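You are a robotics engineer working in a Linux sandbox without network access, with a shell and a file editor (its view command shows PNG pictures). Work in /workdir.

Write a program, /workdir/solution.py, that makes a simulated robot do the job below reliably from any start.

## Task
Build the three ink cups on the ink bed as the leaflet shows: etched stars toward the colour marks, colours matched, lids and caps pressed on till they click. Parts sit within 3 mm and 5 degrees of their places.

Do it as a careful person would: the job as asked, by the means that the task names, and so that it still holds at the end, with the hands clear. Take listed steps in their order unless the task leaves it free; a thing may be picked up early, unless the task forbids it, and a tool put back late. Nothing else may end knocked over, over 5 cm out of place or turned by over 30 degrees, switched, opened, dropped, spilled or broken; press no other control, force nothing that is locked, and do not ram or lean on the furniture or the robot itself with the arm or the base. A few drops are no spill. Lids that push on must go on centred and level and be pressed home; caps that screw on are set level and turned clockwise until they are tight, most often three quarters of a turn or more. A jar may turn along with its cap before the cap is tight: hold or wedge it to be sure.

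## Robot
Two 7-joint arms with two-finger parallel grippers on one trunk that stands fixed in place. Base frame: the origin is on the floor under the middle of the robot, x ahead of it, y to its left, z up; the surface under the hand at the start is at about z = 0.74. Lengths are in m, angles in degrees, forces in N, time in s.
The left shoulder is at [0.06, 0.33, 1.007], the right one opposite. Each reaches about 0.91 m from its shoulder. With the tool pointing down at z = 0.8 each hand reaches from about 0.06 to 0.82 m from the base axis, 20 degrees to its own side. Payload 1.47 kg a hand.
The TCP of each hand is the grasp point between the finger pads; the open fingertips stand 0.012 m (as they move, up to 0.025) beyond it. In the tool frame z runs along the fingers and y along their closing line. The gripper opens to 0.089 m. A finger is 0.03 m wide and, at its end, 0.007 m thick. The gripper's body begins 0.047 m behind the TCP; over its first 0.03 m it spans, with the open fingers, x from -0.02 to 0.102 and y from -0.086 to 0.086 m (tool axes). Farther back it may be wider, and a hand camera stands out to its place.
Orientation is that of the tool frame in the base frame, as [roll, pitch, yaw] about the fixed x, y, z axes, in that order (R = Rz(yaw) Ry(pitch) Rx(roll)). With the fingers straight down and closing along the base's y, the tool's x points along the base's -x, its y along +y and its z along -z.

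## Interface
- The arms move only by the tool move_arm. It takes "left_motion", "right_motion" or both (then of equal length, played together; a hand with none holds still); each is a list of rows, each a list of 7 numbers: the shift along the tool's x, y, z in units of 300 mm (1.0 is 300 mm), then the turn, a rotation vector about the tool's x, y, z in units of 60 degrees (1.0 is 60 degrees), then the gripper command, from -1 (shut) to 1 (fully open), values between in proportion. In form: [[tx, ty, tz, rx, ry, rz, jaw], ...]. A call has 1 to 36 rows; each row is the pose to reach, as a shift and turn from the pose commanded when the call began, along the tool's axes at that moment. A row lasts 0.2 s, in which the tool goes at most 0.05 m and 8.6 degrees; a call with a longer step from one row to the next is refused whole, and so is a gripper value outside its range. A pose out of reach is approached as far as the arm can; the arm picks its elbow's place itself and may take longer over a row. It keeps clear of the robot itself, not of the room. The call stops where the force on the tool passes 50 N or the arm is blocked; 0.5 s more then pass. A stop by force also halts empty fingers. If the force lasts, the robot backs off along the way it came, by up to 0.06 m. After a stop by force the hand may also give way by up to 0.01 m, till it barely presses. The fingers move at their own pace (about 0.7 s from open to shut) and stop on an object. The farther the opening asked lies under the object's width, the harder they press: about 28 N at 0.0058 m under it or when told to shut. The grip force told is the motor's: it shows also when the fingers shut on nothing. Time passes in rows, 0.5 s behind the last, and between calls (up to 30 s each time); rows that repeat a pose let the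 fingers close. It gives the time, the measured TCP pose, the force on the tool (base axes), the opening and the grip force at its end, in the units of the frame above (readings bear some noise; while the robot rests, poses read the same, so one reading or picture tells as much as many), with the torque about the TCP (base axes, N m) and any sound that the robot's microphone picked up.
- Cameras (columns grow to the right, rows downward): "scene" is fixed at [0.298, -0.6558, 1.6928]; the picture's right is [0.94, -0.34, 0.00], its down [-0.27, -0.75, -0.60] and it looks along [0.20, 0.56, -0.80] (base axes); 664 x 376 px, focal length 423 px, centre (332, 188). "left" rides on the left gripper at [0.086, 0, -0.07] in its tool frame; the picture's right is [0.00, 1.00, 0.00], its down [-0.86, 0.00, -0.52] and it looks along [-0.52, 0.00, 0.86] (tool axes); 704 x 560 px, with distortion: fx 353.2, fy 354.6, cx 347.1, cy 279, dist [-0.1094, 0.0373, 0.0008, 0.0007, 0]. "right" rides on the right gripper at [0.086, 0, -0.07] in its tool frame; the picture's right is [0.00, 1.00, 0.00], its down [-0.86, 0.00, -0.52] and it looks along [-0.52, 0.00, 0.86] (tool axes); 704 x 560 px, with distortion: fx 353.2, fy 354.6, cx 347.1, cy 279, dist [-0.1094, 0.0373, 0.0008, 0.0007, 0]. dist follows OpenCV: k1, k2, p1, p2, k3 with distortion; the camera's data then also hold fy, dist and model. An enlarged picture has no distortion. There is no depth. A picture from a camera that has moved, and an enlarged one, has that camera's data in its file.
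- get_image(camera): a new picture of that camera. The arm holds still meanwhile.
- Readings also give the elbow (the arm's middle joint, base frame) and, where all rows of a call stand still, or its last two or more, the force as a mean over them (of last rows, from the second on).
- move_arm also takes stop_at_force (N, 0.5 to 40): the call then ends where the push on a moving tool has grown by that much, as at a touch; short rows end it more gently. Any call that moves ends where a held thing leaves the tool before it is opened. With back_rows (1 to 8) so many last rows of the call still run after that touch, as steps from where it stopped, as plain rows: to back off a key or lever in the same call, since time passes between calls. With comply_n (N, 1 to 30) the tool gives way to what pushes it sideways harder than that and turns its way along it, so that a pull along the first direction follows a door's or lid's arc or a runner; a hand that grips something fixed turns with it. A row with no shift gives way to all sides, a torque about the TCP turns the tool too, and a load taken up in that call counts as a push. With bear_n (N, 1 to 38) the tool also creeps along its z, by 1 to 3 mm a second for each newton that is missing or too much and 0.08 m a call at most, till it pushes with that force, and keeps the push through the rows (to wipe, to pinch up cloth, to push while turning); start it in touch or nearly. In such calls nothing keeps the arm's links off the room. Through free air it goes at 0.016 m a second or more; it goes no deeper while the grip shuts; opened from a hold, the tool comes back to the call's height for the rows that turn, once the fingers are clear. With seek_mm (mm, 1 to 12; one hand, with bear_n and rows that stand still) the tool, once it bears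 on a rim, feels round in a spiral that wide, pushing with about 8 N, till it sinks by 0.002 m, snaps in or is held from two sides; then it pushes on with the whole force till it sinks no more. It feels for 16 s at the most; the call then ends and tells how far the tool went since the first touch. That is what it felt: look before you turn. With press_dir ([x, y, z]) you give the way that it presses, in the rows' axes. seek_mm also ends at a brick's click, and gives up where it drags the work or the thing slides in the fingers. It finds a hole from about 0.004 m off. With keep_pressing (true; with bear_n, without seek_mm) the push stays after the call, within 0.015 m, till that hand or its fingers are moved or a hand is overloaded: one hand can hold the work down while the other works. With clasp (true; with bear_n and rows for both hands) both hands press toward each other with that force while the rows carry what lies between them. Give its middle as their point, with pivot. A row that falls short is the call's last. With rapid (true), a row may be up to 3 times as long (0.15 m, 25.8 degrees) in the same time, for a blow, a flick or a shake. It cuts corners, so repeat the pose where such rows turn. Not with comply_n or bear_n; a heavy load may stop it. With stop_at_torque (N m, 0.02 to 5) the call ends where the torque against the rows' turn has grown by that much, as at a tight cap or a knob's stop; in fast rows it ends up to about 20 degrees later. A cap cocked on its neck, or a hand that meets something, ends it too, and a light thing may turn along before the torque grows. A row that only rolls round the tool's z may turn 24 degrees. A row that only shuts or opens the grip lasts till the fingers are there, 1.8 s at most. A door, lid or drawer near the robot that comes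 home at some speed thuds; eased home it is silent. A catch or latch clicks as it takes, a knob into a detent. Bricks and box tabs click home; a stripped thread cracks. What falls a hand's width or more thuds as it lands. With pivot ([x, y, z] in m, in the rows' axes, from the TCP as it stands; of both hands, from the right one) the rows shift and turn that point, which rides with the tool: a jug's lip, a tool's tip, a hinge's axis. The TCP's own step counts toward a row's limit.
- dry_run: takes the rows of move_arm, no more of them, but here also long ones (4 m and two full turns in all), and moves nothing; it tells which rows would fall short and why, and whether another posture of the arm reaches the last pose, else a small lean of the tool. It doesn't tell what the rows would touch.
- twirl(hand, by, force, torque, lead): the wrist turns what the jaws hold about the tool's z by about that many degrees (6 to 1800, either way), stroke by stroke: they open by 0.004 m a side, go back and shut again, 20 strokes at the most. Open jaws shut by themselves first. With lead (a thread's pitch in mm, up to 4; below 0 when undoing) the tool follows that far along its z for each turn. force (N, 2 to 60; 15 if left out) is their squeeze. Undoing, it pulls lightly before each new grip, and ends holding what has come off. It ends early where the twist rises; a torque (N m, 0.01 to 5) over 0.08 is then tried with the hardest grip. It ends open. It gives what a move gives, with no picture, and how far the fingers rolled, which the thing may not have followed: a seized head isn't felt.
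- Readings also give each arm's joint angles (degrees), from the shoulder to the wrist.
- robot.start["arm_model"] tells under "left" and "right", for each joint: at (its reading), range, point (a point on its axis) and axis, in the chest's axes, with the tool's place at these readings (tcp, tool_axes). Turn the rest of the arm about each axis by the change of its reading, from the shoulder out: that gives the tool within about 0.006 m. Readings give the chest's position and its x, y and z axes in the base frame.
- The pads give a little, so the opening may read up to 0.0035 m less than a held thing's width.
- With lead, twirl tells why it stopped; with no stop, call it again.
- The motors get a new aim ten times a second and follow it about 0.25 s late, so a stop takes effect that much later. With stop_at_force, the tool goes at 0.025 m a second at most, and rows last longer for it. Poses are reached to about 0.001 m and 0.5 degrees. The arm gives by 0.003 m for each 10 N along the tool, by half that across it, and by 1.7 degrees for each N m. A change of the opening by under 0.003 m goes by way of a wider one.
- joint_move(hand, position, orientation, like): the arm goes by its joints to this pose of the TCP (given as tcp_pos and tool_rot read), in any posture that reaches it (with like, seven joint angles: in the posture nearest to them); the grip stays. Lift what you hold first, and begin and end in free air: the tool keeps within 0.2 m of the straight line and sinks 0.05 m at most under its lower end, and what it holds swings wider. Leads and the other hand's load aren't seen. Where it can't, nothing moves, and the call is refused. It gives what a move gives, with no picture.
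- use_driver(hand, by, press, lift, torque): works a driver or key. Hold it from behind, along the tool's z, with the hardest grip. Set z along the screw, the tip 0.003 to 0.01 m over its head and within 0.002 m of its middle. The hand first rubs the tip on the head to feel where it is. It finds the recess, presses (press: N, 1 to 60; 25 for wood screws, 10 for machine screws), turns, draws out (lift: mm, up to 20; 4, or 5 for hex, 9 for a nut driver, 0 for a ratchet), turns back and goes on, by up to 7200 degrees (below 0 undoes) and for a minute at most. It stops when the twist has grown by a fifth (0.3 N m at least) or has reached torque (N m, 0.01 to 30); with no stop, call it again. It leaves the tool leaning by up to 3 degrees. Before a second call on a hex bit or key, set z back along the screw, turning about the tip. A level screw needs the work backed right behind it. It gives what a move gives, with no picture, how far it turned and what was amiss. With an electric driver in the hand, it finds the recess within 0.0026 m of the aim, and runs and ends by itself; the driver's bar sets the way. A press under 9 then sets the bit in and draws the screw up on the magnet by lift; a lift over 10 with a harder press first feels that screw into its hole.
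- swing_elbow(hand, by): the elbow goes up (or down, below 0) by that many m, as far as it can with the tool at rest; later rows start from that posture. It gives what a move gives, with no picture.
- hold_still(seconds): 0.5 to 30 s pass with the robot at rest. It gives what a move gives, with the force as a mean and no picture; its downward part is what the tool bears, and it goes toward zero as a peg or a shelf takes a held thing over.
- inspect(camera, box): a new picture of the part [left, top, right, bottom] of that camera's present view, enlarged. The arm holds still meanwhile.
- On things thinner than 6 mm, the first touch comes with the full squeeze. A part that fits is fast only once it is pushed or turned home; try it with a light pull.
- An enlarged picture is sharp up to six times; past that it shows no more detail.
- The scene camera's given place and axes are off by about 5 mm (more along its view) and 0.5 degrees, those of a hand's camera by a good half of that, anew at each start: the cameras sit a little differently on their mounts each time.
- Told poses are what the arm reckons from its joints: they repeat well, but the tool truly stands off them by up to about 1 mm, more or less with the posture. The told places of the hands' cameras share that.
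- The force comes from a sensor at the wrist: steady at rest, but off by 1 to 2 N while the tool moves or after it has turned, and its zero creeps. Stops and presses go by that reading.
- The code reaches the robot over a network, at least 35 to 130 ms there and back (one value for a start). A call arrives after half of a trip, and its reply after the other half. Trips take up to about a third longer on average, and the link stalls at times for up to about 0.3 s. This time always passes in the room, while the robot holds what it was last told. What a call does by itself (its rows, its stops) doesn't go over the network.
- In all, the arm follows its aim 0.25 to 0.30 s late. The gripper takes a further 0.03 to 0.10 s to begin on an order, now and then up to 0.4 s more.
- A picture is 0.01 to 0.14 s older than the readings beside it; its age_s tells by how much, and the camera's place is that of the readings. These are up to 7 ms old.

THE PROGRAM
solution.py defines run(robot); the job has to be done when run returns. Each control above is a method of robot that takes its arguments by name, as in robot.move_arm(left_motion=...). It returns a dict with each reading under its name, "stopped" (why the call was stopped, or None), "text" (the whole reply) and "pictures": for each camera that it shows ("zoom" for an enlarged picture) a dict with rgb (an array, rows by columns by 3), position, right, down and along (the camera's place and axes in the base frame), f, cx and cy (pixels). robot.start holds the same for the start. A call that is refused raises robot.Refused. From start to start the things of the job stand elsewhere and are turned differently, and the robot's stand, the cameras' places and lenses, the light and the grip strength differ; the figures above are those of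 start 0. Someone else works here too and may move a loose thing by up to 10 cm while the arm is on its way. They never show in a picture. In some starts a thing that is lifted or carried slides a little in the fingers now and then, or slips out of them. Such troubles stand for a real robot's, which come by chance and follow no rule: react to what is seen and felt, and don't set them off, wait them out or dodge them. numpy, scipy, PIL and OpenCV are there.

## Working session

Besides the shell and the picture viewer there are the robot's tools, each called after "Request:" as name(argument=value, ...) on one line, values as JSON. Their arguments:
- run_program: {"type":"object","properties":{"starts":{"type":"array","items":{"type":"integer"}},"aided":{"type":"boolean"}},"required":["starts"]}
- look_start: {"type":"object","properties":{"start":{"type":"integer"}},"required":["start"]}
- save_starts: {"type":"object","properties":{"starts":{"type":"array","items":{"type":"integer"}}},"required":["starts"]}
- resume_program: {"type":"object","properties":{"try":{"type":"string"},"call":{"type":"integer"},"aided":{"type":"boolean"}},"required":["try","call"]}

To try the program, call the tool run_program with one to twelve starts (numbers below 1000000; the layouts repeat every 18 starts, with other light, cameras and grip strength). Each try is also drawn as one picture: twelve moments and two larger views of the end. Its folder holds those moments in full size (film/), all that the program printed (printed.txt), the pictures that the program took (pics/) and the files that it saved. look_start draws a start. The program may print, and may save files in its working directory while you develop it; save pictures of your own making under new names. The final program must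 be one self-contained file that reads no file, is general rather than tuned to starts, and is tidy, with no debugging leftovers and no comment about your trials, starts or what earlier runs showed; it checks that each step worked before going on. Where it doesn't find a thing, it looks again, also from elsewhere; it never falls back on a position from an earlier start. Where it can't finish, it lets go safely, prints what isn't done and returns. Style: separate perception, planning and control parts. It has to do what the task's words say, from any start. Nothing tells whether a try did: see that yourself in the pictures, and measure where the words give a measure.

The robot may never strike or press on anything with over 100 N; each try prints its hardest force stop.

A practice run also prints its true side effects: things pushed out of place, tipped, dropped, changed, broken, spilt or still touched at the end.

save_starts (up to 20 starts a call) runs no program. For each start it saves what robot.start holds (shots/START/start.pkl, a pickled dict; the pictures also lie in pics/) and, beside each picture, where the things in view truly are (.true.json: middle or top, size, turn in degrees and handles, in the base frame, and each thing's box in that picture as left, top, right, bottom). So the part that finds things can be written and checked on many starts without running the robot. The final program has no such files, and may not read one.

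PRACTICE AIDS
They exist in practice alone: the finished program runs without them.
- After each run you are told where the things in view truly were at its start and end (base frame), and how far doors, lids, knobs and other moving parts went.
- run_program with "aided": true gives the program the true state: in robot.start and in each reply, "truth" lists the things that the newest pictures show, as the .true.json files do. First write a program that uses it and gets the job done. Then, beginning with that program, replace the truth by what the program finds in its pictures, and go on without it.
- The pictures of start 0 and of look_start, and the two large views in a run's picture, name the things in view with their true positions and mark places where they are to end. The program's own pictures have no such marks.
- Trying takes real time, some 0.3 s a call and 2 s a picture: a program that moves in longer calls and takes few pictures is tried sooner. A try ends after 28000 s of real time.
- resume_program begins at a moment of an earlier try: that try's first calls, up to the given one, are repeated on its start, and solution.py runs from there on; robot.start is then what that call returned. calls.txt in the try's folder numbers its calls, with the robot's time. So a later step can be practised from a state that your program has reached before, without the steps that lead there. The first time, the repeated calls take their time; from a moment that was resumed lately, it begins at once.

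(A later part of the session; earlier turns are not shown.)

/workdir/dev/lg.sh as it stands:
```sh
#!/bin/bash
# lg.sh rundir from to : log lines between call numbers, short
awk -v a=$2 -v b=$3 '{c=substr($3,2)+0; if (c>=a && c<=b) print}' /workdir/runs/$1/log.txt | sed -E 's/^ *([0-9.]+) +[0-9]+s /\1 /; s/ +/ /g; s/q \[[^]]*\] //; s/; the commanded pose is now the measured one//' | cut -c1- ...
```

Request:
run_program(starts=[3,5,7,12,9,11,13,14], aided=true)

```text
start 3: the program ran to its end; ended at 395 s after 223 calls; force stops 0; side effects: none; picture: runs/022_start3/film.png
truly, at the start (base frame, m): etched plate middle [0.577, 0.529, 0.745], turned 124.0 degrees; etched plate middle [0.481, 0.379, 0.745], turned 67.0 degrees; etched plate middle [0.407, 0.172, 0.745], turned -169.0 degrees; cup frame middle [0.798, 0.103, 0.75], turned -90.0 degrees; doctor ring middle [0.538, 0.197, 0.746], turned 20.0 degrees; doctor ring middle [0.633, 0.385, 0.746], turned 7.0 degrees; doctor ring middle [0.9, 0.456, 0.746], turned 166.0 degrees; cup barrel middle [0.726, 0.575, 0.761], turned 57.0 degrees; cup barrel middle [0.733, 0.378, 0.761], turned -117.0 degrees; cup barrel middle [0.813, 0.315, 0.761], turned -10.0 degrees; magnet core middle [0.632, -0.126, 0.767], turned 119.0 degrees; magnet core middle [0.709, -0.124, 0.767], turned -154.0 degrees; magnet core middle [0.737, -0.295, 0.767], turned 8.0 degrees; cup lid middle [0.526, -0.087, 0.755], turned 12.0 degrees; cup lid middle [0.791, -0.113, 0.755], turned 88.0 degrees; cup lid middle [0.521, -0.179, 0.755], turned -21.0 degrees
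truly, at the end (base frame, m): etched plate middle [0.65, 0.189, 0.761], turned -90.0 degrees; etched plate middle [0.65, 0.1, 0.761], turned -90.0 degrees; etched plate middle [0.65, 0.012, 0.761], turned -90.0 degrees; cup frame middle [0.673, 0.1, 0.777], turned -90.0 degrees; doctor ring middle [0.669, 0.013, 0.772], turned 11.0 degrees; doctor ring middle [0.671, 0.101, 0.772], turned -5.0 degrees; doctor ring middle [0.67, 0.188, 0.772], turned 130.0 degrees; cup barrel middle [0.703, 0.627, 0.765], turned 23.0 degrees; cup barrel middle [0.67, 0.101, 0.797], turned -140.0 degrees; cup barrel middle [0.67, 0.013, 0.793], turned -40.0 degrees; magnet core middle [0.632, -0.126, 0.767], turned 119.0 degrees; magnet core middle [0.709, -0.124, 0.767], turned -154.0 degrees; magnet core middle [0.737, -0.295, 0.767], turned 8.0 degrees; cup lid middle [0.526, -0.087, 0.755], turned 12.0 degrees; cup lid middle [0.791, -0.113, 0.755], turned 88.0 degrees; cup lid middle [0.521, -0.179, 0.755], turned -21.0 degrees
[347 c190] the barrel of the left cup: the part slipped out of the fingers
[391 c222] Stopped: no part was found for the barrel of the left cup.
[395 c223] Not done: the barrel of the left cup, the core of the left cup, the core of the middle cup, the core of the right cup, the lid of the left cup, the lid of the middle cup, the lid of the right cup, the cap of the left cup, the cap of the middle cup, the cap of the right cup.

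start 5: the program ran to its end; ended at 635 s after 328 calls; force stops 0; side effects: none; picture: runs/022_start5/film.png
truly, at the start (base frame, m): etched plate middle [0.583, 0.344, 0.745], turned -171.0 degrees; etched plate middle [0.577, 0.164, 0.745], turned 113.0 degrees; etched plate middle [0.367, 0.159, 0.745], turned -168.0 degrees; cup frame middle [0.798, -0.1, 0.75], turned -90.0 degrees; doctor ring middle [0.662, 0.294, 0.746], turned -96.0 degrees; doctor ring middle [0.755, 0.353, 0.746], turned 14.0 degrees; doctor ring middle [0.767, 0.173, 0.746], turned 32.0 degrees; cup barrel middle [0.388, 0.291, 0.761], turned 26.0 degrees; cup barrel middle [0.743, 0.272, 0.761], turned 151.0 degrees; cup barrel middle [0.535, 0.011, 0.761], turned -13.0 degrees; magnet core middle [0.605, -0.459, 0.767], turned 80.0 degrees; magnet core middle [0.704, -0.552, 0.767], turned -89.0 degrees; magnet core middle [0.472, -0.181, 0.767], turned 87.0 degrees; cup lid middle [0.796, -0.349, 0.755], turned -150.0 degrees; cup lid middle [0.525, -0.107, 0.755], turned -16.0 degrees; cup lid middle [0.44, -0.397, 0.755], turned 73.0 degrees
truly, at the end (base frame, m): etched plate middle [0.65, -0.1, 0.761], turned -90.0 degrees; etched plate middle [0.65, -0.188, 0.761], turned -90.0 degrees; etched plate middle [0.65, -0.012, 0.761], turned -90.0 degrees; cup frame middle [0.673, -0.1, 0.777], turned -90.0 degrees; doctor ring middle [0.67, -0.187, 0.772], turned -134.0 degrees; doctor ring middle [0.67, -0.012, 0.772], turned -34.0 degrees; doctor ring middle [0.669, -0.099, 0.772], turned 31.0 degrees; cup barrel middle [0.67, -0.012, 0.793], turned 8.0 degrees; cup barrel middle [0.669, -0.098, 0.793], turned 122.0 degrees; cup barrel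 middle [0.67, -0.186, 0.793], turned -32.0 degrees; magnet core middle [0.67, -0.012, 0.801], turned 99.0 degrees; cup lid middle [0.67, -0.012, 0.824], turned -117.0 degrees; cup lid middle [0.669, -0.098, 0.824], turned -26.0 degrees; cup lid middle [0.67, -0.186, 0.824], turned 93.0 degrees; filler cap middle [0.669, -0.098, 0.841], turned 171.0 degrees; filler cap middle [0.67, -0.012, 0.841], turned -89.0 degrees
[635 c328] All three ink cups are built.

start 7: the program ran to its end; ended at 643 s after 340 calls; force stops 0; side effects: none; picture: runs/022_start7/film.png
truly, at the start (base frame, m): etched plate middle [0.426, 0.309, 0.745], turned 28.0 degrees; etched plate middle [0.562, 0.294, 0.745], turned 107.0 degrees; etched plate middle [0.685, 0.527, 0.745], turned -15.0 degrees; cup frame middle [0.798, 0.0, 0.75], turned -90.0 degrees; doctor ring middle [0.448, 0.094, 0.746], turned -118.0 degrees; doctor ring middle [0.63, 0.392, 0.746], turned -95.0 degrees; doctor ring middle [0.517, 0.462, 0.746], turned 19.0 degrees; cup barrel middle [0.814, 0.201, 0.761], turned 15.0 degrees; cup barrel middle [0.749, 0.336, 0.761], turned -111.0 degrees; cup barrel middle [0.928, 0.345, 0.761], turned 4.0 degrees; magnet core middle [0.65, -0.473, 0.767], turned -46.0 degrees; magnet core middle [0.702, -0.358, 0.767], turned -48.0 degrees; magnet core middle [0.7, -0.233, 0.767], turned 16.0 degrees; cup lid middle [0.364, -0.383, 0.755], turned -5.0 degrees; cup lid middle [0.439, -0.198, 0.755], turned 158.0 degrees; cup lid middle [0.904, -0.413, 0.755], turned 79.0 degrees
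truly, at the end (base frame, m): etched plate middle [0.65, 0.0, 0.761], turned -89.0 degrees; etched plate middle [0.65, 0.088, 0.761], turned -90.0 degrees; etched plate middle [0.65, -0.088, 0.761], turned -91.0 degrees; cup frame middle [0.672, 0.0, 0.777], turned -90.0 degrees; doctor ring middle [0.669, -0.088, 0.772], turned -148.0 degrees; doctor ring middle [0.669, -0.001, 0.772], turned -100.0 degrees; doctor ring middle [0.669, 0.087, 0.772], turned -21.0 degrees; cup barrel middle [0.668, 0.087, 0.793], turned 6.0 degrees; cup barrel middle [0.669, -0.002, 0.793], turned -135.0 degrees; cup barrel middle [0.668, -0.089, 0.793], turned -59.0 degrees; cup lid middle [0.668, 0.087, 0.824], turned 165.0 degrees; cup lid middle [0.669, -0.002, 0.824], turned 169.0 degrees; cup lid middle [0.668, -0.089, 0.824], turned 109.0 degrees; filler cap middle [0.668, 0.087, 0.841], turned -178.0 degrees; filler cap middle [0.668, -0.089, 0.841], turned 56.0 degrees; filler cap middle [0.669, -0.002, 0.841], turned -20.0 degrees
[316 c157] the barrel of the right cup: the fingers did not shut on the yellow barrel
[319 c160] the barrel of the right cup: things have moved round the yellow barrel
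[643 c340] All three ink cups are built.

start 12: the program ran to its end; ended at 152 s after 74 calls; force stops 0; side effects: ib plate is still touched; picture: runs/022_start12/film.png
truly, at the start (base frame, m): etched plate middle [0.542, 0.345, 0.745], turned -117.0 degrees; etched plate middle [0.48, 0.071, 0.745], turned 56.0 degrees; etched plate middle [0.44, 0.245, 0.745], turned -90.0 degrees; cup frame middle [0.816, -0.024, 0.75], turned -93.0 degrees; doctor ring middle [0.528, -0.109, 0.746], turned -1.0 degrees; doctor ring middle [0.476, 0.513, 0.746], turned 19.0 degrees; doctor ring middle [0.715, 0.289, 0.746], turned 34.0 degrees; cup barrel middle [0.764, 0.366, 0.761], turned 4.0 degrees; cup barrel middle [0.702, 0.47, 0.761], turned -47.0 degrees; cup barrel middle [0.609, 0.199, 0.761], turned -31.0 degrees; magnet core middle [0.499, -0.27, 0.767], turned 84.0 degrees; magnet core middle [0.439, -0.098, 0.767], turned -29.0 degrees; magnet core middle [0.657, -0.311, 0.767], turned 2.0 degrees; cup lid middle [0.61, -0.441, 0.755], turned -148.0 degrees; cup lid middle [0.703, -0.227, 0.755], turned 79.0 degrees; cup lid middle [0.786, -0.465, 0.755], turned -178.0 degrees
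truly, at the end (base frame, m): etched plate middle [0.542, 0.345, 0.745], turned -117.0 degrees; etched plate middle [0.65, -0.088, 0.761], turned -90.0 degrees; etched plate middle [0.351, 0.429, 0.99], turned -91.0 degrees; cup frame middle [0.816, -0.024, 0.75], turned -93.0 degrees; doctor ring middle [0.528, -0.109, 0.746], turned -1.0 degrees; doctor ring middle [0.476, 0.513, 0.746], turned 19.0 degrees; doctor ring middle [0.715, 0.289, 0.746], turned 34.0 degrees; cup barrel middle [0.764, 0.366, 0.761], turned 4.0 degrees; cup barrel middle [0.702, 0.47, 0.761], turned -47.0 degrees; cup barrel middle [0.609, 0.199, 0.761], turned -31.0 degrees; magnet core middle [0.499, -0.27, 0.767], turned 84.0 degrees; magnet core middle [0.439, -0.098, 0.767], turned -29.0 degrees; magnet core middle [0.657, -0.311, 0.767], turned 2.0 degrees; cup lid middle [0.61, -0.441, 0.755], turned -148.0 degrees; cup lid middle [0.703, -0.227, 0.755], turned 79.0 degrees; cup lid middle [0.786, -0.465, 0.755], turned -178.0 degrees
[131 c64] the plate of the middle cup: the part slipped out of the fingers
[146 c73] the plate of the middle cup: the plate sits badly in the fingers
[146 c73] Stopped: there is no room to set the plate down.
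[152 c74] Not done: the plate of the left cup, the plate of the middle cup, the frame, the ring of the left cup, the ring of the middle cup, the ring of the right cup, the barrel of the left cup, the barrel of the middle cup, the barrel of the right cup, the core of the left cup, the core of the middle cup, the core of the right cup, the lid of the left cup, the lid of the middle cup, the lid of the right cup, the cap of the left cup, the cap of the middle cup, the cap of the right cup.

start 9: the program ran to its end; ended at 596 s after 187 calls; force stops 0; side effects: ib plate is still touched; picture: runs/022_start9/film.png
truly, at the start (base frame, m): etched plate middle [0.479, 0.33, 0.745], turned -113.0 degrees; etched plate middle [0.581, 0.217, 0.745], turned 79.0 degrees; etched plate middle [0.86, 0.215, 0.745], turned -142.0 degrees; cup frame middle [0.807, -0.066, 0.75], turned -101.0 degrees; doctor ring middle [0.512, -0.039, 0.746], turned 88.0 degrees; doctor ring middle [0.755, 0.213, 0.746], turned 80.0 degrees; doctor ring middle [0.692, 0.083, 0.746], turned 120.0 degrees; cup barrel middle [0.603, 0.346, 0.761], turned 121.0 degrees; cup barrel middle [0.696, 0.365, 0.761], turned 67.0 degrees; cup barrel middle [0.355, 0.183, 0.761], turned 129.0 degrees; magnet core middle [0.728, -0.445, 0.767], turned 152.0 degrees; magnet core middle [0.461, -0.58, 0.767], turned -5.0 degrees; magnet core middle [0.539, -0.374, 0.767], turned 83.0 degrees; cup lid middle [0.839, -0.297, 0.755], turned 66.0 degrees; cup lid middle [0.682, -0.315, 0.755], turned -180.0 degrees; cup lid middle [0.447, -0.186, 0.755], turned 178.0 degrees
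truly, at the end (base frame, m): etched plate middle [0.355, -0.429, 0.984], turned -90.0 degrees; etched plate middle [0.615, 0.277, 0.745], turned 90.0 degrees; etched plate middle [0.86, 0.215, 0.745], turned -142.0 degrees; cup frame middle [0.807, -0.066, 0.75], turned -101.0 degrees; doctor ring middle [0.512, -0.039, 0.746], turned 88.0 degrees; doctor ring middle [0.755, 0.213, 0.746], turned 80.0 degrees; doctor ring middle [0.692, 0.083, 0.746], turned 120.0 degrees; cup barrel middle [0.603, 0.346, 0.761], turned 121.0 degrees; cup barrel middle [0.696, 0.365, 0.761], turned 67.0 degrees; cup barrel middle [0.355, 0.183, 0.761], turned 129.0 degrees; magnet core middle [0.728, -0.445, 0.767], turned 152.0 degrees; magnet core middle [0.461, -0.58, 0.767], turned -5.0 degrees; magnet core middle [0.539, -0.374, 0.767], turned 83.0 degrees; cup lid middle [0.839, -0.297, 0.755], turned 66.0 degrees; cup lid middle [0.682, -0.315, 0.755], turned -180.0 degrees; cup lid middle [0.447, -0.186, 0.755], turned 178.0 degrees
[98 c50] the plate of the right cup: the fingers met something over the plate
[287 c100] the plate of the right cup: the plate did not go home
[429 c144] the plate of the right cup: the plate did not go home
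[591 c186] the plate of the right cup: the plate did not go home
[591 c186] Stopped: there is no room to set the plate down.
[596 c187] Not done: the plate of the left cup, the plate of the middle cup, the plate of the right cup, the frame, the ring of the left cup, the ring of the middle cup, the ring of the right cup, the barrel of the left cup, the barrel of the middle cup, the barrel of the right cup, the core of the left cup, the core of the middle cup, the core of the right cup, the lid of the left cup, the lid of the middle cup, the lid of the right cup, the cap of the left cup, the cap of the middle cup, the cap of the right cup.

start 11: the program ran to its end; ended at 665 s after 329 calls; force stops 0; side effects: none; picture: runs/022_start11/film.png
truly, at the start (base frame, m): etched plate middle [0.767, 0.485, 0.745], turned 49.0 degrees; etched plate middle [0.889, 0.271, 0.745], turned -81.0 degrees; etched plate middle [0.464, 0.163, 0.745], turned 65.0 degrees; cup frame middle [0.787, -0.078, 0.75], turned -80.0 degrees; doctor ring middle [0.754, 0.17, 0.746], turned 2.0 degrees; doctor ring middle [0.434, 0.33, 0.746], turned -43.0 degrees; doctor ring middle [0.625, 0.451, 0.746], turned 50.0 degrees; cup barrel middle [0.572, 0.284, 0.761], turned -44.0 degrees; cup barrel middle [0.664, 0.307, 0.761], turned 159.0 degrees; cup barrel middle [0.456, 0.497, 0.761], turned -92.0 degrees; magnet core middle [0.751, -0.498, 0.767], turned 112.0 degrees; magnet core middle [0.752, -0.286, 0.767], turned 172.0 degrees; magnet core middle [0.582, -0.471, 0.767], turned 134.0 degrees; cup lid middle [0.423, -0.208, 0.755], turned 70.0 degrees; cup lid middle [0.561, -0.188, 0.755], turned 99.0 degrees; cup lid middle [0.798, -0.36, 0.755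], turned -82.0 degrees
truly, at the end (base frame, m): etched plate middle [0.65, 0.0, 0.761], turned -90.0 degrees; etched plate middle [0.65, 0.088, 0.761], turned -90.0 degrees; etched plate middle [0.65, -0.088, 0.761], turned -90.0 degrees; cup frame middle [0.672, 0.001, 0.777], turned -90.0 degrees; doctor ring middle [0.669, -0.088, 0.772], turned -7.0 degrees; doctor ring middle [0.67, 0.002, 0.772], turned -36.0 degrees; doctor ring middle [0.669, 0.088, 0.772], turned 18.0 degrees; cup barrel middle [0.669, 0.087, 0.793], turned -54.0 degrees; cup barrel middle [0.67, 0.002, 0.793], turned 139.0 degrees; cup barrel middle [0.668, -0.088, 0.793], turned -142.0 degrees; cup lid middle [0.669, 0.087, 0.824], turned 139.0 degrees; cup lid middle [0.67, 0.002, 0.824], turned 116.0 degrees; cup lid middle [0.668, -0.088, 0.824], turned -60.0 degrees; filler cap middle [0.668, -0.088, 0.841], turned 64.0 degrees; filler cap middle [0.669, 0.087, 0.841], turned 68.0 degrees; filler cap middle [0.67, 0.002, 0.841], turned -55.0 degrees
[665 c329] All three ink cups are built.

start 13: the program crashed; ended at 360 s after 175 calls; force stops 0; side effects: none; picture: runs/022_start13/film.png
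truly, at the start (base frame, m): etched plate middle [0.451, 0.376, 0.745], turned 164.0 degrees; etched plate middle [0.63, 0.328, 0.745], turned 109.0 degrees; etched plate middle [0.501, 0.142, 0.745], turned -86.0 degrees; cup frame middle [0.78, 0.017, 0.75], turned -97.0 degrees; doctor ring middle [0.653, 0.221, 0.746], turned 9.0 degrees; doctor ring middle [0.511, -0.038, 0.746], turned 177.0 degrees; doctor ring middle [0.566, 0.498, 0.746], turned -176.0 degrees; cup barrel middle [0.755, 0.225, 0.761], turned 166.0 degrees; cup barrel middle [0.774, 0.306, 0.761], turned 76.0 degrees; cup barrel middle [0.758, 0.445, 0.761], turned 35.0 degrees; magnet core middle [0.642, -0.284, 0.767], turned 82.0 degrees; magnet core middle [0.793, -0.3, 0.767], turned -68.0 degrees; magnet core middle [0.669, -0.378, 0.767], turned 173.0 degrees; cup lid middle [0.783, -0.408, 0.755], turned 68.0 degrees; cup lid middle [0.429, -0.043, 0.755], turned 42.0 degrees; cup lid middle [0.818, -0.213, 0.755], turned 98.0 degrees
truly, at the end (base frame, m): etched plate middle [0.372, -0.348, 0.745], turned 149.0 degrees; etched plate middle [0.63, 0.328, 0.745], turned 109.0 degrees; etched plate middle [0.645, -0.073, 0.765], turned -95.0 degrees; cup frame middle [0.78, 0.017, 0.75], turned -97.0 degrees; doctor ring middle [0.653, 0.221, 0.746], turned 9.0 degrees; doctor ring middle [0.511, -0.037, 0.746], turned 176.0 degrees; doctor ring middle [0.566, 0.498, 0.746], turned -176.0 degrees; cup barrel middle [0.755, 0.225, 0.761], turned 166.0 degrees; cup barrel middle [0.774, 0.306, 0.761], turned 76.0 degrees; cup barrel middle [0.758, 0.445, 0.761], turned 35.0 degrees; magnet core middle [0.642, -0.284, 0.767], turned 82.0 degrees; magnet core middle [0.793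, -0.3, 0.767], turned -68.0 degrees; magnet core middle [0.669, -0.378, 0.767], turned 173.0 degrees; cup lid middle [0.783, -0.408, 0.755], turned 68.0 degrees; cup lid middle [0.429, -0.043, 0.755], turned 42.0 degrees; cup lid middle [0.818, -0.213, 0.755], turned 98.0 degrees
[100 c48] the plate of the right cup: the part slipped out of the fingers
[135 c61] the plate of the right cup: the part slipped out of the fingers
[162 c74] the plate of the right cup: the part slipped out of the fingers
[212 c102] the plate of the right cup: the plate did not go home
[281 c136] the plate of the right cup: the plate did not go home
[348 c171] the plate of the right cup: the hand fell short of its goal
Traceback (most recent call last):
  File "solution.py", line 1875, in run
    try: _run(_Robot(robot))
         ~~~~^^^^^^^^^^^^^^^
  File "solution.py", line 1798, in run
    builder.build()
    ~~~~~~~~~~~~~^^
  File "solution.py", line 1788, in build
    self.do(step)
    ~~~~~~~^^^^^^
  File "solution.py", line 1826, in g
    r = f(*a, **k)
  File "solution.py", line 1763, in do
    self.persist(step, plan, finish)
    ~~~~~~~~~~~~^^^^^^^^^^^^^^^^^^^^
  File "solution.py", line 1736, in persist
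    self.recover(carry)
    ~~~~~~~~~~~~^^^^^^^
  File "solution.py", line 1726, in recover
    self.set_down(arm, way)
    ~~~~~~~~~~~~~^^^^^^^^^^
  File "solution.py", line 1661, in set_down
    self.look_with_load(arm, put)
    ~~~~~~~~~~~~~~~~~~~^^^^^^^^^^
  File "solution.py", line 1645, in look_with_load
    for span, swing in ((6, 9), (max(16, arm.load.shape.radius / 2), 45)):
                                         ^^^^^^^^^^^^^^
AttributeError: 'NoneType' object has no attribute 'shape'

start 14: the program ran to its end; ended at 654 s after 335 calls; force stops 0; side effects: none; picture: runs/022_start14/film.png
truly, at the start (base frame, m): etched plate middle [0.461, 0.446, 0.745], turned -109.0 degrees; etched plate middle [0.555, 0.269, 0.745], turned 4.0 degrees; etched plate middle [0.504, -0.015, 0.745], turned 157.0 degrees; cup frame middle [0.773, 0.004, 0.75], turned -96.0 degrees; doctor ring middle [0.455, 0.119, 0.746], turned -36.0 degrees; doctor ring middle [0.677, 0.339, 0.746], turned 77.0 degrees; doctor ring middle [0.747, 0.502, 0.746], turned 70.0 degrees; cup barrel middle [0.821, 0.377, 0.761], turned -73.0 degrees; cup barrel middle [0.772, 0.232, 0.761], turned 54.0 degrees; cup barrel middle [0.374, 0.289, 0.761], turned 15.0 degrees; magnet core middle [0.447, -0.428, 0.767], turned 133.0 degrees; magnet core middle [0.394, -0.207, 0.767], turned 38.0 degrees; magnet core middle [0.471, -0.13, 0.767], turned -142.0 degrees; cup lid middle [0.547, -0.287, 0.755], turned -38.0 degrees; cup lid middle [0.584, -0.433, 0.755], turned -116.0 degrees; cup lid middle [0.659, -0.257, 0.755], turned -32.0 degrees
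truly, at the end (base frame, m): etched plate middle [0.65, 0.089, 0.761], turned -90.0 degrees; etched plate middle [0.65, 0.0, 0.761], turned -90.0 degrees; etched plate middle [0.65, -0.088, 0.761], turned -90.0 degrees; cup frame middle [0.672, 0.0, 0.777], turned -90.0 degrees; cup barrel middle [0.669, 0.002, 0.793], turned 34.0 degrees; cup barrel middle [0.669, -0.088, 0.793], turned -123.0 degrees; magnet core middle [0.669, 0.002, 0.801], turned 49.0 degrees; magnet core middle [0.669, 0.089, 0.801], turned -156.0 degrees; cup lid middle [0.669, 0.089, 0.824], turned -18.0 degrees; cup lid middle [0.669, 0.002, 0.824], turned -75.0 degrees; cup lid middle [0.669, -0.088, 0.824], turned -23.0 degrees; filler cap middle [0.669, 0.002, 0.841], turned -105.0 degrees
[384 c195] the core of the left cup: the fingers did not shut on the core
[388 c198] the core of the left cup: things have moved round the core
[654 c335] All three ink cups are built.
```

```bash
cd /workdir; dev/lg.sh 022_start9 40 110 270 | grep -v -E "picture" | cut -c1-250 | head -90
```

```text
68.6 c40 r 12 [ 655.6 -165.8 895.4 -60.1 8.2 0.2] dev [-0.2 -0.2 -0. ] w89.0 F [-0.1 0.1 0. ] e1232 dt3.4 
71.9 c42 r 12 [ 664. -142.9 895.6 20.1 7.8 0.1] dev [-0.1 -0.1 0.2] w89.0 F [-0.1 0.2 -0.1] e1236 dt3.3 
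75.5 c44 r 13 [ 646.1 -147.1 896.9 99.9 15.1 0. ] dev [0. 0.5 0.2] w89.0 F [ 0.1 0.1 -0.1] e1221 dt3.6 
79.3 c46 r 15 [ 350. -429.8 999.7 0.1 10.2 0.1] dev [-0. -0.6 -0.3] w89.0 F [0.2 0.1 0. ] e1251 dt3.8 
79.3 c46 stock {'plate': 3, 'frame': 1, 'ring': 3, 'barrel': 3, 'core': 3, 'lid': 3, 'cap': 3, 'leaflet': 1} []
79.3 c46 bed [648. -99.7 753.8 -0. 0. 0. ] ['red', 'blue', 'yellow'] [('bed', [648.0, -100.0], 0.57), ('ring', [510.0, -39.0], 0.82), ('plate', [477.0, 330.0], 0.81), ('plate', [579.0, 217.0], 0.78), ('frame', [805.0, -66.0], 0.75), ('ring', [753.0, 
79.3 c46 left mount [ 2.3 -2.2 -6.9 -0. 0.2 -0.1] shift [-0.6 0.1 1.7] offset [-0.9 -0.1 -0.2]
79.3 c46 right mount [-1.1 -0.6 -0.4 -0.2 0.1 0.1] shift [0. 0.3 0.4] offset [0.9 0.1 0.2]
79.3 c46 STEP the plate of the right cup
79.3 c46 take plate [579.4 216.5 737.8] left cost 5.5 pick [579.4 216.5 761.9 -10.9 0. 0. ] put [560. 140.3 761.9 -90. -0. 0. ] REST
94.2 c47 l 16 [579. 217. 846.3 -11. 0.1 0.3] dev [-0.4 0.4 -0.6] w67.8 F [-0.7 -0.6 -0.4] e1252 dt14.9 
94.2 c48 seen plate [579.4 216.5 737.8] 0.89 0.0 [-0. 0.4]
96.3 c49 l 6 [579.3 217.8 780.9 -11. 0. -0.2] dev [-0.1 0.9 -0.1] w67.8 F [ 0.1 -0.4 -0.1] e1229 dt2.1 
98.4 c50 l 7 {'stop_at_force': 4.0} [579.9 215.9 767.4 -11. -0. 0. ] dev [ 0.5 -1. 5.9] w67.8 F [-0.3 -0.6 1.6] e1222 dt2.1 STOP 
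98.4 c50 PRINT the plate of the right cup: the fingers met something over the plate
98.4 c50 take plate [476.8 330. 737.8] left cost 5.6 pick [476.8 330. 761.9 -23.4 -0. 0. ] put [520. 100.3 761.9 30. -0. 0. ] REST
100.5 c51 l 4 [580.3 216.2 852.3 -11. 0.1 -0.2] dev [ 0.4 0.3 -0.1] w67.8 F [-0.2 0.4 -0.6] e1253 dt2.1 
102.6 c52 l 7 [476.2 329.1 846.7 -23.3 -0.2 0.2] dev [-0.6 -0.9 -0.2] w67.8 F [-0.5 0.8 -0.1] e1299 dt2.1 
102.6 c53 seen plate [476.8 330. 737.8] 0.89 0.1 [0.1 0.4]
104.7 c54 l 6 [476.9 330.2 782.2 -23.2 -0. 0.2] dev [-0. -0.2 0.6] w67.8 F [-0.3 0.2 -0.1] e1280 dt2.1 
106.8 c55 l 7 {'stop_at_force': 4.0} [477. 330.1 762.2 -23.2 -0. 0.2] dev [ 0.1 -0.3 0.1] w67.8 F [ 0.2 -0.3 0.1] e1272 dt2.1 
108.4 c56 l 1 [477.1 330.1 762.3 -23.2 -0. 0.2] dev [ 0.2 -0.3 0.2] w56.0 F [-1.9 -0.7 3.3] e1271 dt1.6 
111.3 c57 l 11 [520.5 100.4 846.3 30. 0.2 0. ] dev [ 0.5 0.1 -0.6] w56.0 F [ 0.5 -0.7 -4.5] e1259 dt2.9 err [-1.8 0.2 -2. ] tilt 0
111.3 c58 held plate True 0.88 [ 1.2 -0. 0. -0. 0.3 0. ]
113.4 c59 l 6 [519.3 100.5 775.5 30. -0.5 0. ] dev [ 0.1 0.7 -0.6] w56.0 F [ 0.2 -0.2 -4.2] e1233 dt2.1 err [-0.9 0.4 -1.8] tilt 1
115.5 c60 l 6 {'stop_at_force': 4.0} [520.1 99.3 762.7 30. -0.2 0. ] dev [ 0.9 -0.5 4.6] w56.0 F [ 0.5 -0.3 -2.7] e1226 dt2.1 STOP err [-1.1 0.4 -1.6] tilt 0
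116.5 c61 l 1 [519.3 99.6 762.7 30. -0.2 0. ] dev [ 0. -0.3 0. ] w67.5 F [-0.2 -0.4 -0.1] e1227 dt1.0 
116.5 c61 take plate [520.9 99.8 737.8] right cost 1.0 pick [520.9 99.8 761.9 30. -0. 0. ] put [ 648.1 -187.7 777.9 0. -0. -0. ] 
121.2 c62 l 19 [348.6 428.3 999.5 0.1 9.9 0. ] dev [-1.2 -0.5 -0.5] w67.5 F [-0.2 -0.6 -0.4] e1150 dt4.7 
126.4 c63 r 22 [519.4 99.2 845.1 30. -0.1 -0.1] dev [-1.4 -0.6 -1.8] w67.8 F [-0.1 0.3 -0.1] e1170 dt5.2 
126.4 c64 seen plate [520.9 99.8 737.8] 0.90 0.1 [-0.4 0.4]
128.4 c65 r 6 [519.7 100.3 782.2 30. -0.1 -0.1] dev [-0.8 0.1 -1.4] w67.8 F [-0.2 0.5 0. ] e1147 dt2.0 
130.5 c66 r 7 {'stop_at_force': 4.0} [520.5 100.5 764.1 30. -0.1 -0.1] dev [ 0. 0.3 -0. ] w67.8 F [-0.1 -0.1 -0.1] e1139 dt2.1 
132.2 c67 r 1 [520.8 100.1 764. 29.9 -0.1 -0.1] dev [ 0.3 -0.1 -0.1] w56.0 F [-1.6 -0.2 2.8] e1139 dt1.7 
135.6 c68 r 13 [ 648.5 -188. 863. -0. 0.1 -0.3] dev [ 0.4 -0.3 0.1] w56.0 F [-0.2 -0.1 -4.4] e1183 dt3.4 err [-1.7 -0.1 0. ] tilt 0
135.6 c69 held plate True 0.90 [ 2.6 -0. -0.6 0. -0.1 -0. ]
135.6 c69 seat [ 0.6 1.6 0. -0. -0. -0. ]
135.6 c69 insert [ 646.3 -186.1 777.2 0. 0.1 -0. ]
137.7 c70 r 6 [ 646.8 -185.6 792.3 0.1 0.1 -0.3] dev [0.5 0.4 0.1] w56.0 F [ 0.1 -0.2 -4.4] e1156 dt2.1 err [ 1.2 0.3 -0.1] tilt 0
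139.0 c71 r 3 {'stop_at_force': 4.0} [ 646.4 -185.3 784.1 0.1 0.2 0.2] dev [0.1 0.7 0.1] w56.0 F [-0.1 0. -4.1] e1154 dt1.3 err [0.8 0.8 0.7] tilt 0
140.2 c72 r 4 {'stop_at_force': 4.0} [ 646.3 -186.1 783.7 0.1 0.1 0. ] dev [0. 0.7 9.5] w56.0 F [-0.2 -0.2 -2.6] e1156 dt1.2 STOP err [ 1.7 -0.1 0.3] tilt 0
142.5 c73 r 8 {'bear_n': 5} [ 646.3 -185.8 783.7 0. 0.2 0.2] dev [-0. 0.2 0. ] w56.0 F [-0.3 -0.4 0. ] e1156 dt2.3 err [0.7 0.3 0.3] tilt 0
147.8 c74 r 3 {'bear_n': 7, 'seek_mm': 3} [ 656. -181.5 783.7 0.9 0.3 0.1] dev [9.7 4.3 0. ] w56.0 F [1.7 0.1 1.9] e1149 dt5.3 ['the right tool went since the first touch: [0.0092, 0.0043, -0.0001]'] err [1.5 0.6 0.3] tilt 0
164.7 c75 r 3 {'bear_n': 7, 'seek_mm': 4} [ 657. -183. 783.1 1. 0.3 0.1] dev [ 1. -1.5 -0.6] w56.0 F [-1.8 1.8 4.1] e1146 dt16.9 ['the right tool went since the first touch: [0.0012, -0.0012, -0.0004]'] err [ 1.5 0.1 -0.3] tilt 0
164.7 c75 INSERTED plate False off [10.7 3. 5.9 1. 0.2 0.1] lean 0 (6.5, 6.0) dt 29.1
166.3 c76 r 5 [ 646. -187.5 859.8 -0.1 -0.1 0. ] dev [-0.2 -1.5 -2.4] w56.0 F [ 0.1 0.1 -4.2] e1179 dt1.6 err [ 1.3 0.5 -0.6] tilt 0
166.3 c77 held plate True 0.92 [ 0. 0. -0.6 0. -0.3 -0.1]
166.3 c77 seat [ 0.6 1.3 0. -0. -0. -0.1]
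166.3 c77 insert [ 646.2 -186.3 776.6 -0.2 0.3 -0.1]
168.4 c78 r 6 [ 646.8 -186. 790.2 -0.2 0.2 -0.2] dev [ 0.6 0.3 -1.3] w56.0 F [ 0.1 0.1 -4.1] e1154 dt2.1 err [ 1.3 -0.1 0.4] tilt 0
169.7 c79 r 3 {'stop_at_force': 4.0} [ 646.8 -187. 783.3 -0.2 0.2 -0.3] dev [ 0.6 -0.7 -0. ] w56.0 F [ 0. -0.2 -4.3] e1151 dt1.3 err [ 1.3 -0.1 0.5] tilt 0
170.8 c80 r 4 {'stop_at_force': 4.0} [ 646.7 -187. 783. -0.2 0. -0.1] dev [ 1.1 -1.4 9.5] w56.0 F [ 0.2 0. -1.9] e1151 dt1.1 STOP err [ 1.1 -0. 0.2] tilt 0
173.1 c81 r 8 {'bear_n': 5} [ 646.7 -187. 782.8 -0.2 -0.1 0. ] dev [ 0.5 -0.7 -0.3] w56.0 F [0.9 0.2 0.4] e1151 dt2.3 err [ 1.1 -0. -0. ] tilt 0
190.0 c82 r 3 {'bear_n': 7, 'seek_mm': 3} [ 644.9 -186.9 780.4 0.3 2. -0.4] dev [-1.8 0.1 -2.4] w56.0 F [ 2.4 -0.9 2.3] e1149 dt16.9 ['the right tool went since the first touch: [-0.0018, 0.0, -0.0025]'] err [ 1.9 -0. -0.3] tilt 2
206.9 c83 r 3 {'bear_n': 7, 'seek_mm': 4} [ 647.7 -186.8 779.2 -0.1 1.8 -0.4] dev [ 2.8 0.1 -1.2] w56.0 F [-3.9 -1.4 3.5] e1143 dt16.9 ['the right tool went since the first touch: [0.0036, 0.0001, -0.0011]'] err [ 0.7 0.1 -1.5] tilt 2
206.9 c83 INSERTED plate False off [ 1.5 -0.5 2.7 0.1 1.5 -0.3] lean 0 (6.4, 2.7) dt 40.6
208.6 c84 r 5 [ 647.4 -186.2 859.4 -0.8 0.4 -0.6] dev [ 1.6 0.1 -2.1] w56.0 F [-0.3 0.2 -4.6] e1170 dt1.7 err [ 0.9 -0.4 -1.4] tilt 4
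208.6 c85 held plate True 0.90 [ 0.6 0. -1.8 0. -3.8 0.1]
208.6 c85 seat [ 0.2 1.2 -0. -0. -0. -0.1]
208.6 c85 insert [ 644.3 -186.5 774.7 -0.1 4.2 -0.1]
210.6 c86 r 6 [ 645.1 -186.8 787.8 -0.4 4.2 -0.1] dev [ 0.8 -0.3 -1.9] w56.0 F [-0.2 0.5 -4.1] e1150 dt2.0 err [ 1.1 0.1 -0.1] tilt 0
211.9 c87 r 3 {'stop_at_force': 4.0} [ 645. -186. 781.4 -0.4 4.1 -0.1] dev [ 0.7 0.5 -0.1] w56.0 F [-0.3 -0.1 -4. ] e1147 dt1.3 err [1. 0.9 0.5] tilt 0
213.1 c88 r 4 {'stop_at_force': 4.0} [ 644.9 -186.1 781.2 -0.4 4.2 -0.1] dev [1.3 0.8 9.5] w56.0 F [ 0.2 -0.2 -3. ] e1147 dt1.2 STOP err [0.9 0.8 0.3] tilt 0
215.4 c89 r 8 {'bear_n': 5} [ 645.2 -186.1 781.2 -0.4 4.4 -0. ] dev [ 0.9 0.4 -0.1] w56.0 F [-1.2 -0.6 0.7] e1147 dt2.3 err [1.3 0.9 0.3] tilt 0
232.2 c90 r 3 {'bear_n': 7, 'seek_mm': 3} [ 644.9 -187.3 779. 0. 2.8 0.2] dev [-0.3 -1.2 -2.2] w56.0 F [-1.4 1.6 0.7] e1143 dt16.8 ['the right tool went since the first touch: [-0.0004, -0.0012, -0.0019]'] err [1.5 0.7 0. ] tilt 2
249.2 c91 r 3 {'bear_n': 7, 'seek_mm': 4} [ 645.7 -187.6 779.4 -2.3 3.4 0.3] dev [ 0.8 -0.3 0.4] w57.0 F [ 9.2 -2.8 1.3] e1139 dt17.0 ['the right tool went since the first touch: [0.0004, 0.0002, 0.0001]'] err [-0.5 0.3 0.5] tilt 1
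249.2 c91 INSERTED plate False off [ 1.4 -1.1 4.7 -2.1 -0.8 0.4] lean 4 (6.6, 4.7) dt 40.6
250.8 c92 r 5 [ 635.4 -184.4 855.6 -3. 3.7 0.3] dev [-4.5 2. -4.1] w56.3 F [ 0. -0.2 -4.5] e1173 dt1.6 err [-0.7 0.4 0.7] tilt 5
251.9 c93 r 2 [ 640.3 -186.5 859.9 0.1 3.9 -0.3] dev [ 0.4 -0.1 0.2] w56.3 F [-0.2 0.1 -4.5] e1173 dt1.1 err [-0.7 0.4 1. ] tilt 6
251.9 c94 held plate True 0.70 [ 2. -0.1 1.2 -0.1 5.1 -0.1]
251.9 c94 seat [0.6 0.1 0. 0. 0. 0.4]
251.9 c94 insert [ 644.1 -187.6 776. 0.2 -1. -0. ]
254.0 c95 r 6 [ 644. -188.1 790.2 0.1 -0.9 0.1] dev [-0.1 -0.5 -0.8] w56.3 F [ 0. -0.1 -4.4] e1138 dt2.1 err [ 0.6 -0. 0. ] tilt 2
255.3 c96 r 3 {'stop_at_force': 4.0} [ 644.1 -188.2 783.4 0.1 -0.9 0.1] dev [ 0. -0.6 0.6] w56.3 F [-0.2 -0.2 -3.2] e1135 dt1.3 err [ 0.7 -0.1 0.2] tilt 2
256.6 c97 r 4 {'stop_at_force': 4.0} [ 643.7 -188.3 782. 0.2 -1.2 0.1] dev [-0.4 -1.3 9. ] w56.0 F [-0.1 -0.2 -4.5] e1134 dt1.3 STOP err [ 1.2 -0.2 -0.2] tilt 3
258.9 c98 r 8 {'bear_n': 5} [ 644.2 -188. 780.9 0.2 -1.1 0.1] dev [ 0.1 -0.5 -1.1] w56.0 F [-1. -0.6 0.5] e1133 dt2.3 err [1.8 0.1 0.7] tilt 3
269.6 c99 r 3 {'bear_n': 7, 'seek_mm': 3} [ 645. -188.8 780.6 -0.2 3. 2.7] dev [ 0.8 -0.8 -0.3] w56.0 F [ 1.8 -0.4 -2.4] e1142 dt10.7 STOP ['the right tool went since the first touch: [0.0007, -0.0008, -0.0003]', 'stopped in row 3 (right hand): it sa
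286.9 c100 r 3 {'bear_n': 7, 'seek_mm': 4} [ 645.6 -188.3 780.2 -0.1 3. 2.4] dev [ 0.6 0.5 -0.4] w56.0 F [ 2.1 -1.6 1.9] e1138 dt17.3 ['the right tool went since the first touch: [0.0006, 0.0003, -0.0001]'] err [1.4 0.5 0.4] tilt 2
286.9 c100 INSERTED plate False off [ 1.5 -0.7 4.2 -0.3 4. 2.4] lean -1 (6.0, 4.6) dt 35.0
286.9 c100 PRINT the plate of the right cup: the plate did not go home
289.8 c101 r 9 [ 473.7 -260.1 842.1 29.7 -0.7 0.2] dev [-2.3 1.9 -2.9] w56.0 F [-0.3 0.1 -4.5] e1244 dt2.9 err [ 0.8 -0.1 -0.1] tilt 4
289.8 c102 held plate True 0.85 [ 1.1 -0.1 -0.4 -0. -4. 0.2]
291.8 c103 r 6 [ 473.8 -261.8 771.6 29.7 3.4 0.2] dev [-0.5 1.4 -1.9] w56.0 F [ 0. 0. -4.5] e1237 dt2.0 err [ 1.8 -0.1 -0.1] tilt 0
293.6 c104 r 6 {'stop_at_force': 4.0} [ 474.2 -262.7 762.8 29.7 3.4 0.2] dev [-0.1 0.5 7.3] w56.0 F [-0.6 0. -2.5] e1233 dt1.8 STOP err [1.8 1.2 0.1] tilt 0
294.7 c105 r 1 [ 473.6 -261.7 762.6 29.7 3.4 0.2] dev [-0.6 1.2 -0.2] w67.5 F [-0.2 -0.2 -0.1] e1233 dt1.1 
296.1 c106 r 4 [ 473.3 -261.2 847.2 29.7 3.4 0.2] dev [-0.3 0.5 -0.4] w67.5 F [-0.4 -0.2 -0.1] e1258 dt1.4 
298.2 c107 r 7 [ 497.4 -256.5 892. 9.3 9.7 0.1] dev [ 0.1 -0.4 -0.1] w89.0 F [-0.1 0. -0.1] e1245 dt2.1 
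298.2 c108 stock {'plate': 1} [('plate', [476.0, -260.0], 0.91)]
298.2 c108 take plate [ 476.4 -259.6 737.8] right cost 4.0 pick [ 476.4 -259.6 761.9 -150.2 0. -0. ] put [ 648.1 -187.7 777.9 180. 0. 0. ] 
304.9 c109 r 26 [ 475.9 -258.9 846.3 -150.3 -0.2 -0.1] dev [-0.5 0.6 -0.6] w67.5 F [-0.1 -0.3 -0.3] e1118 dt6.7 
```

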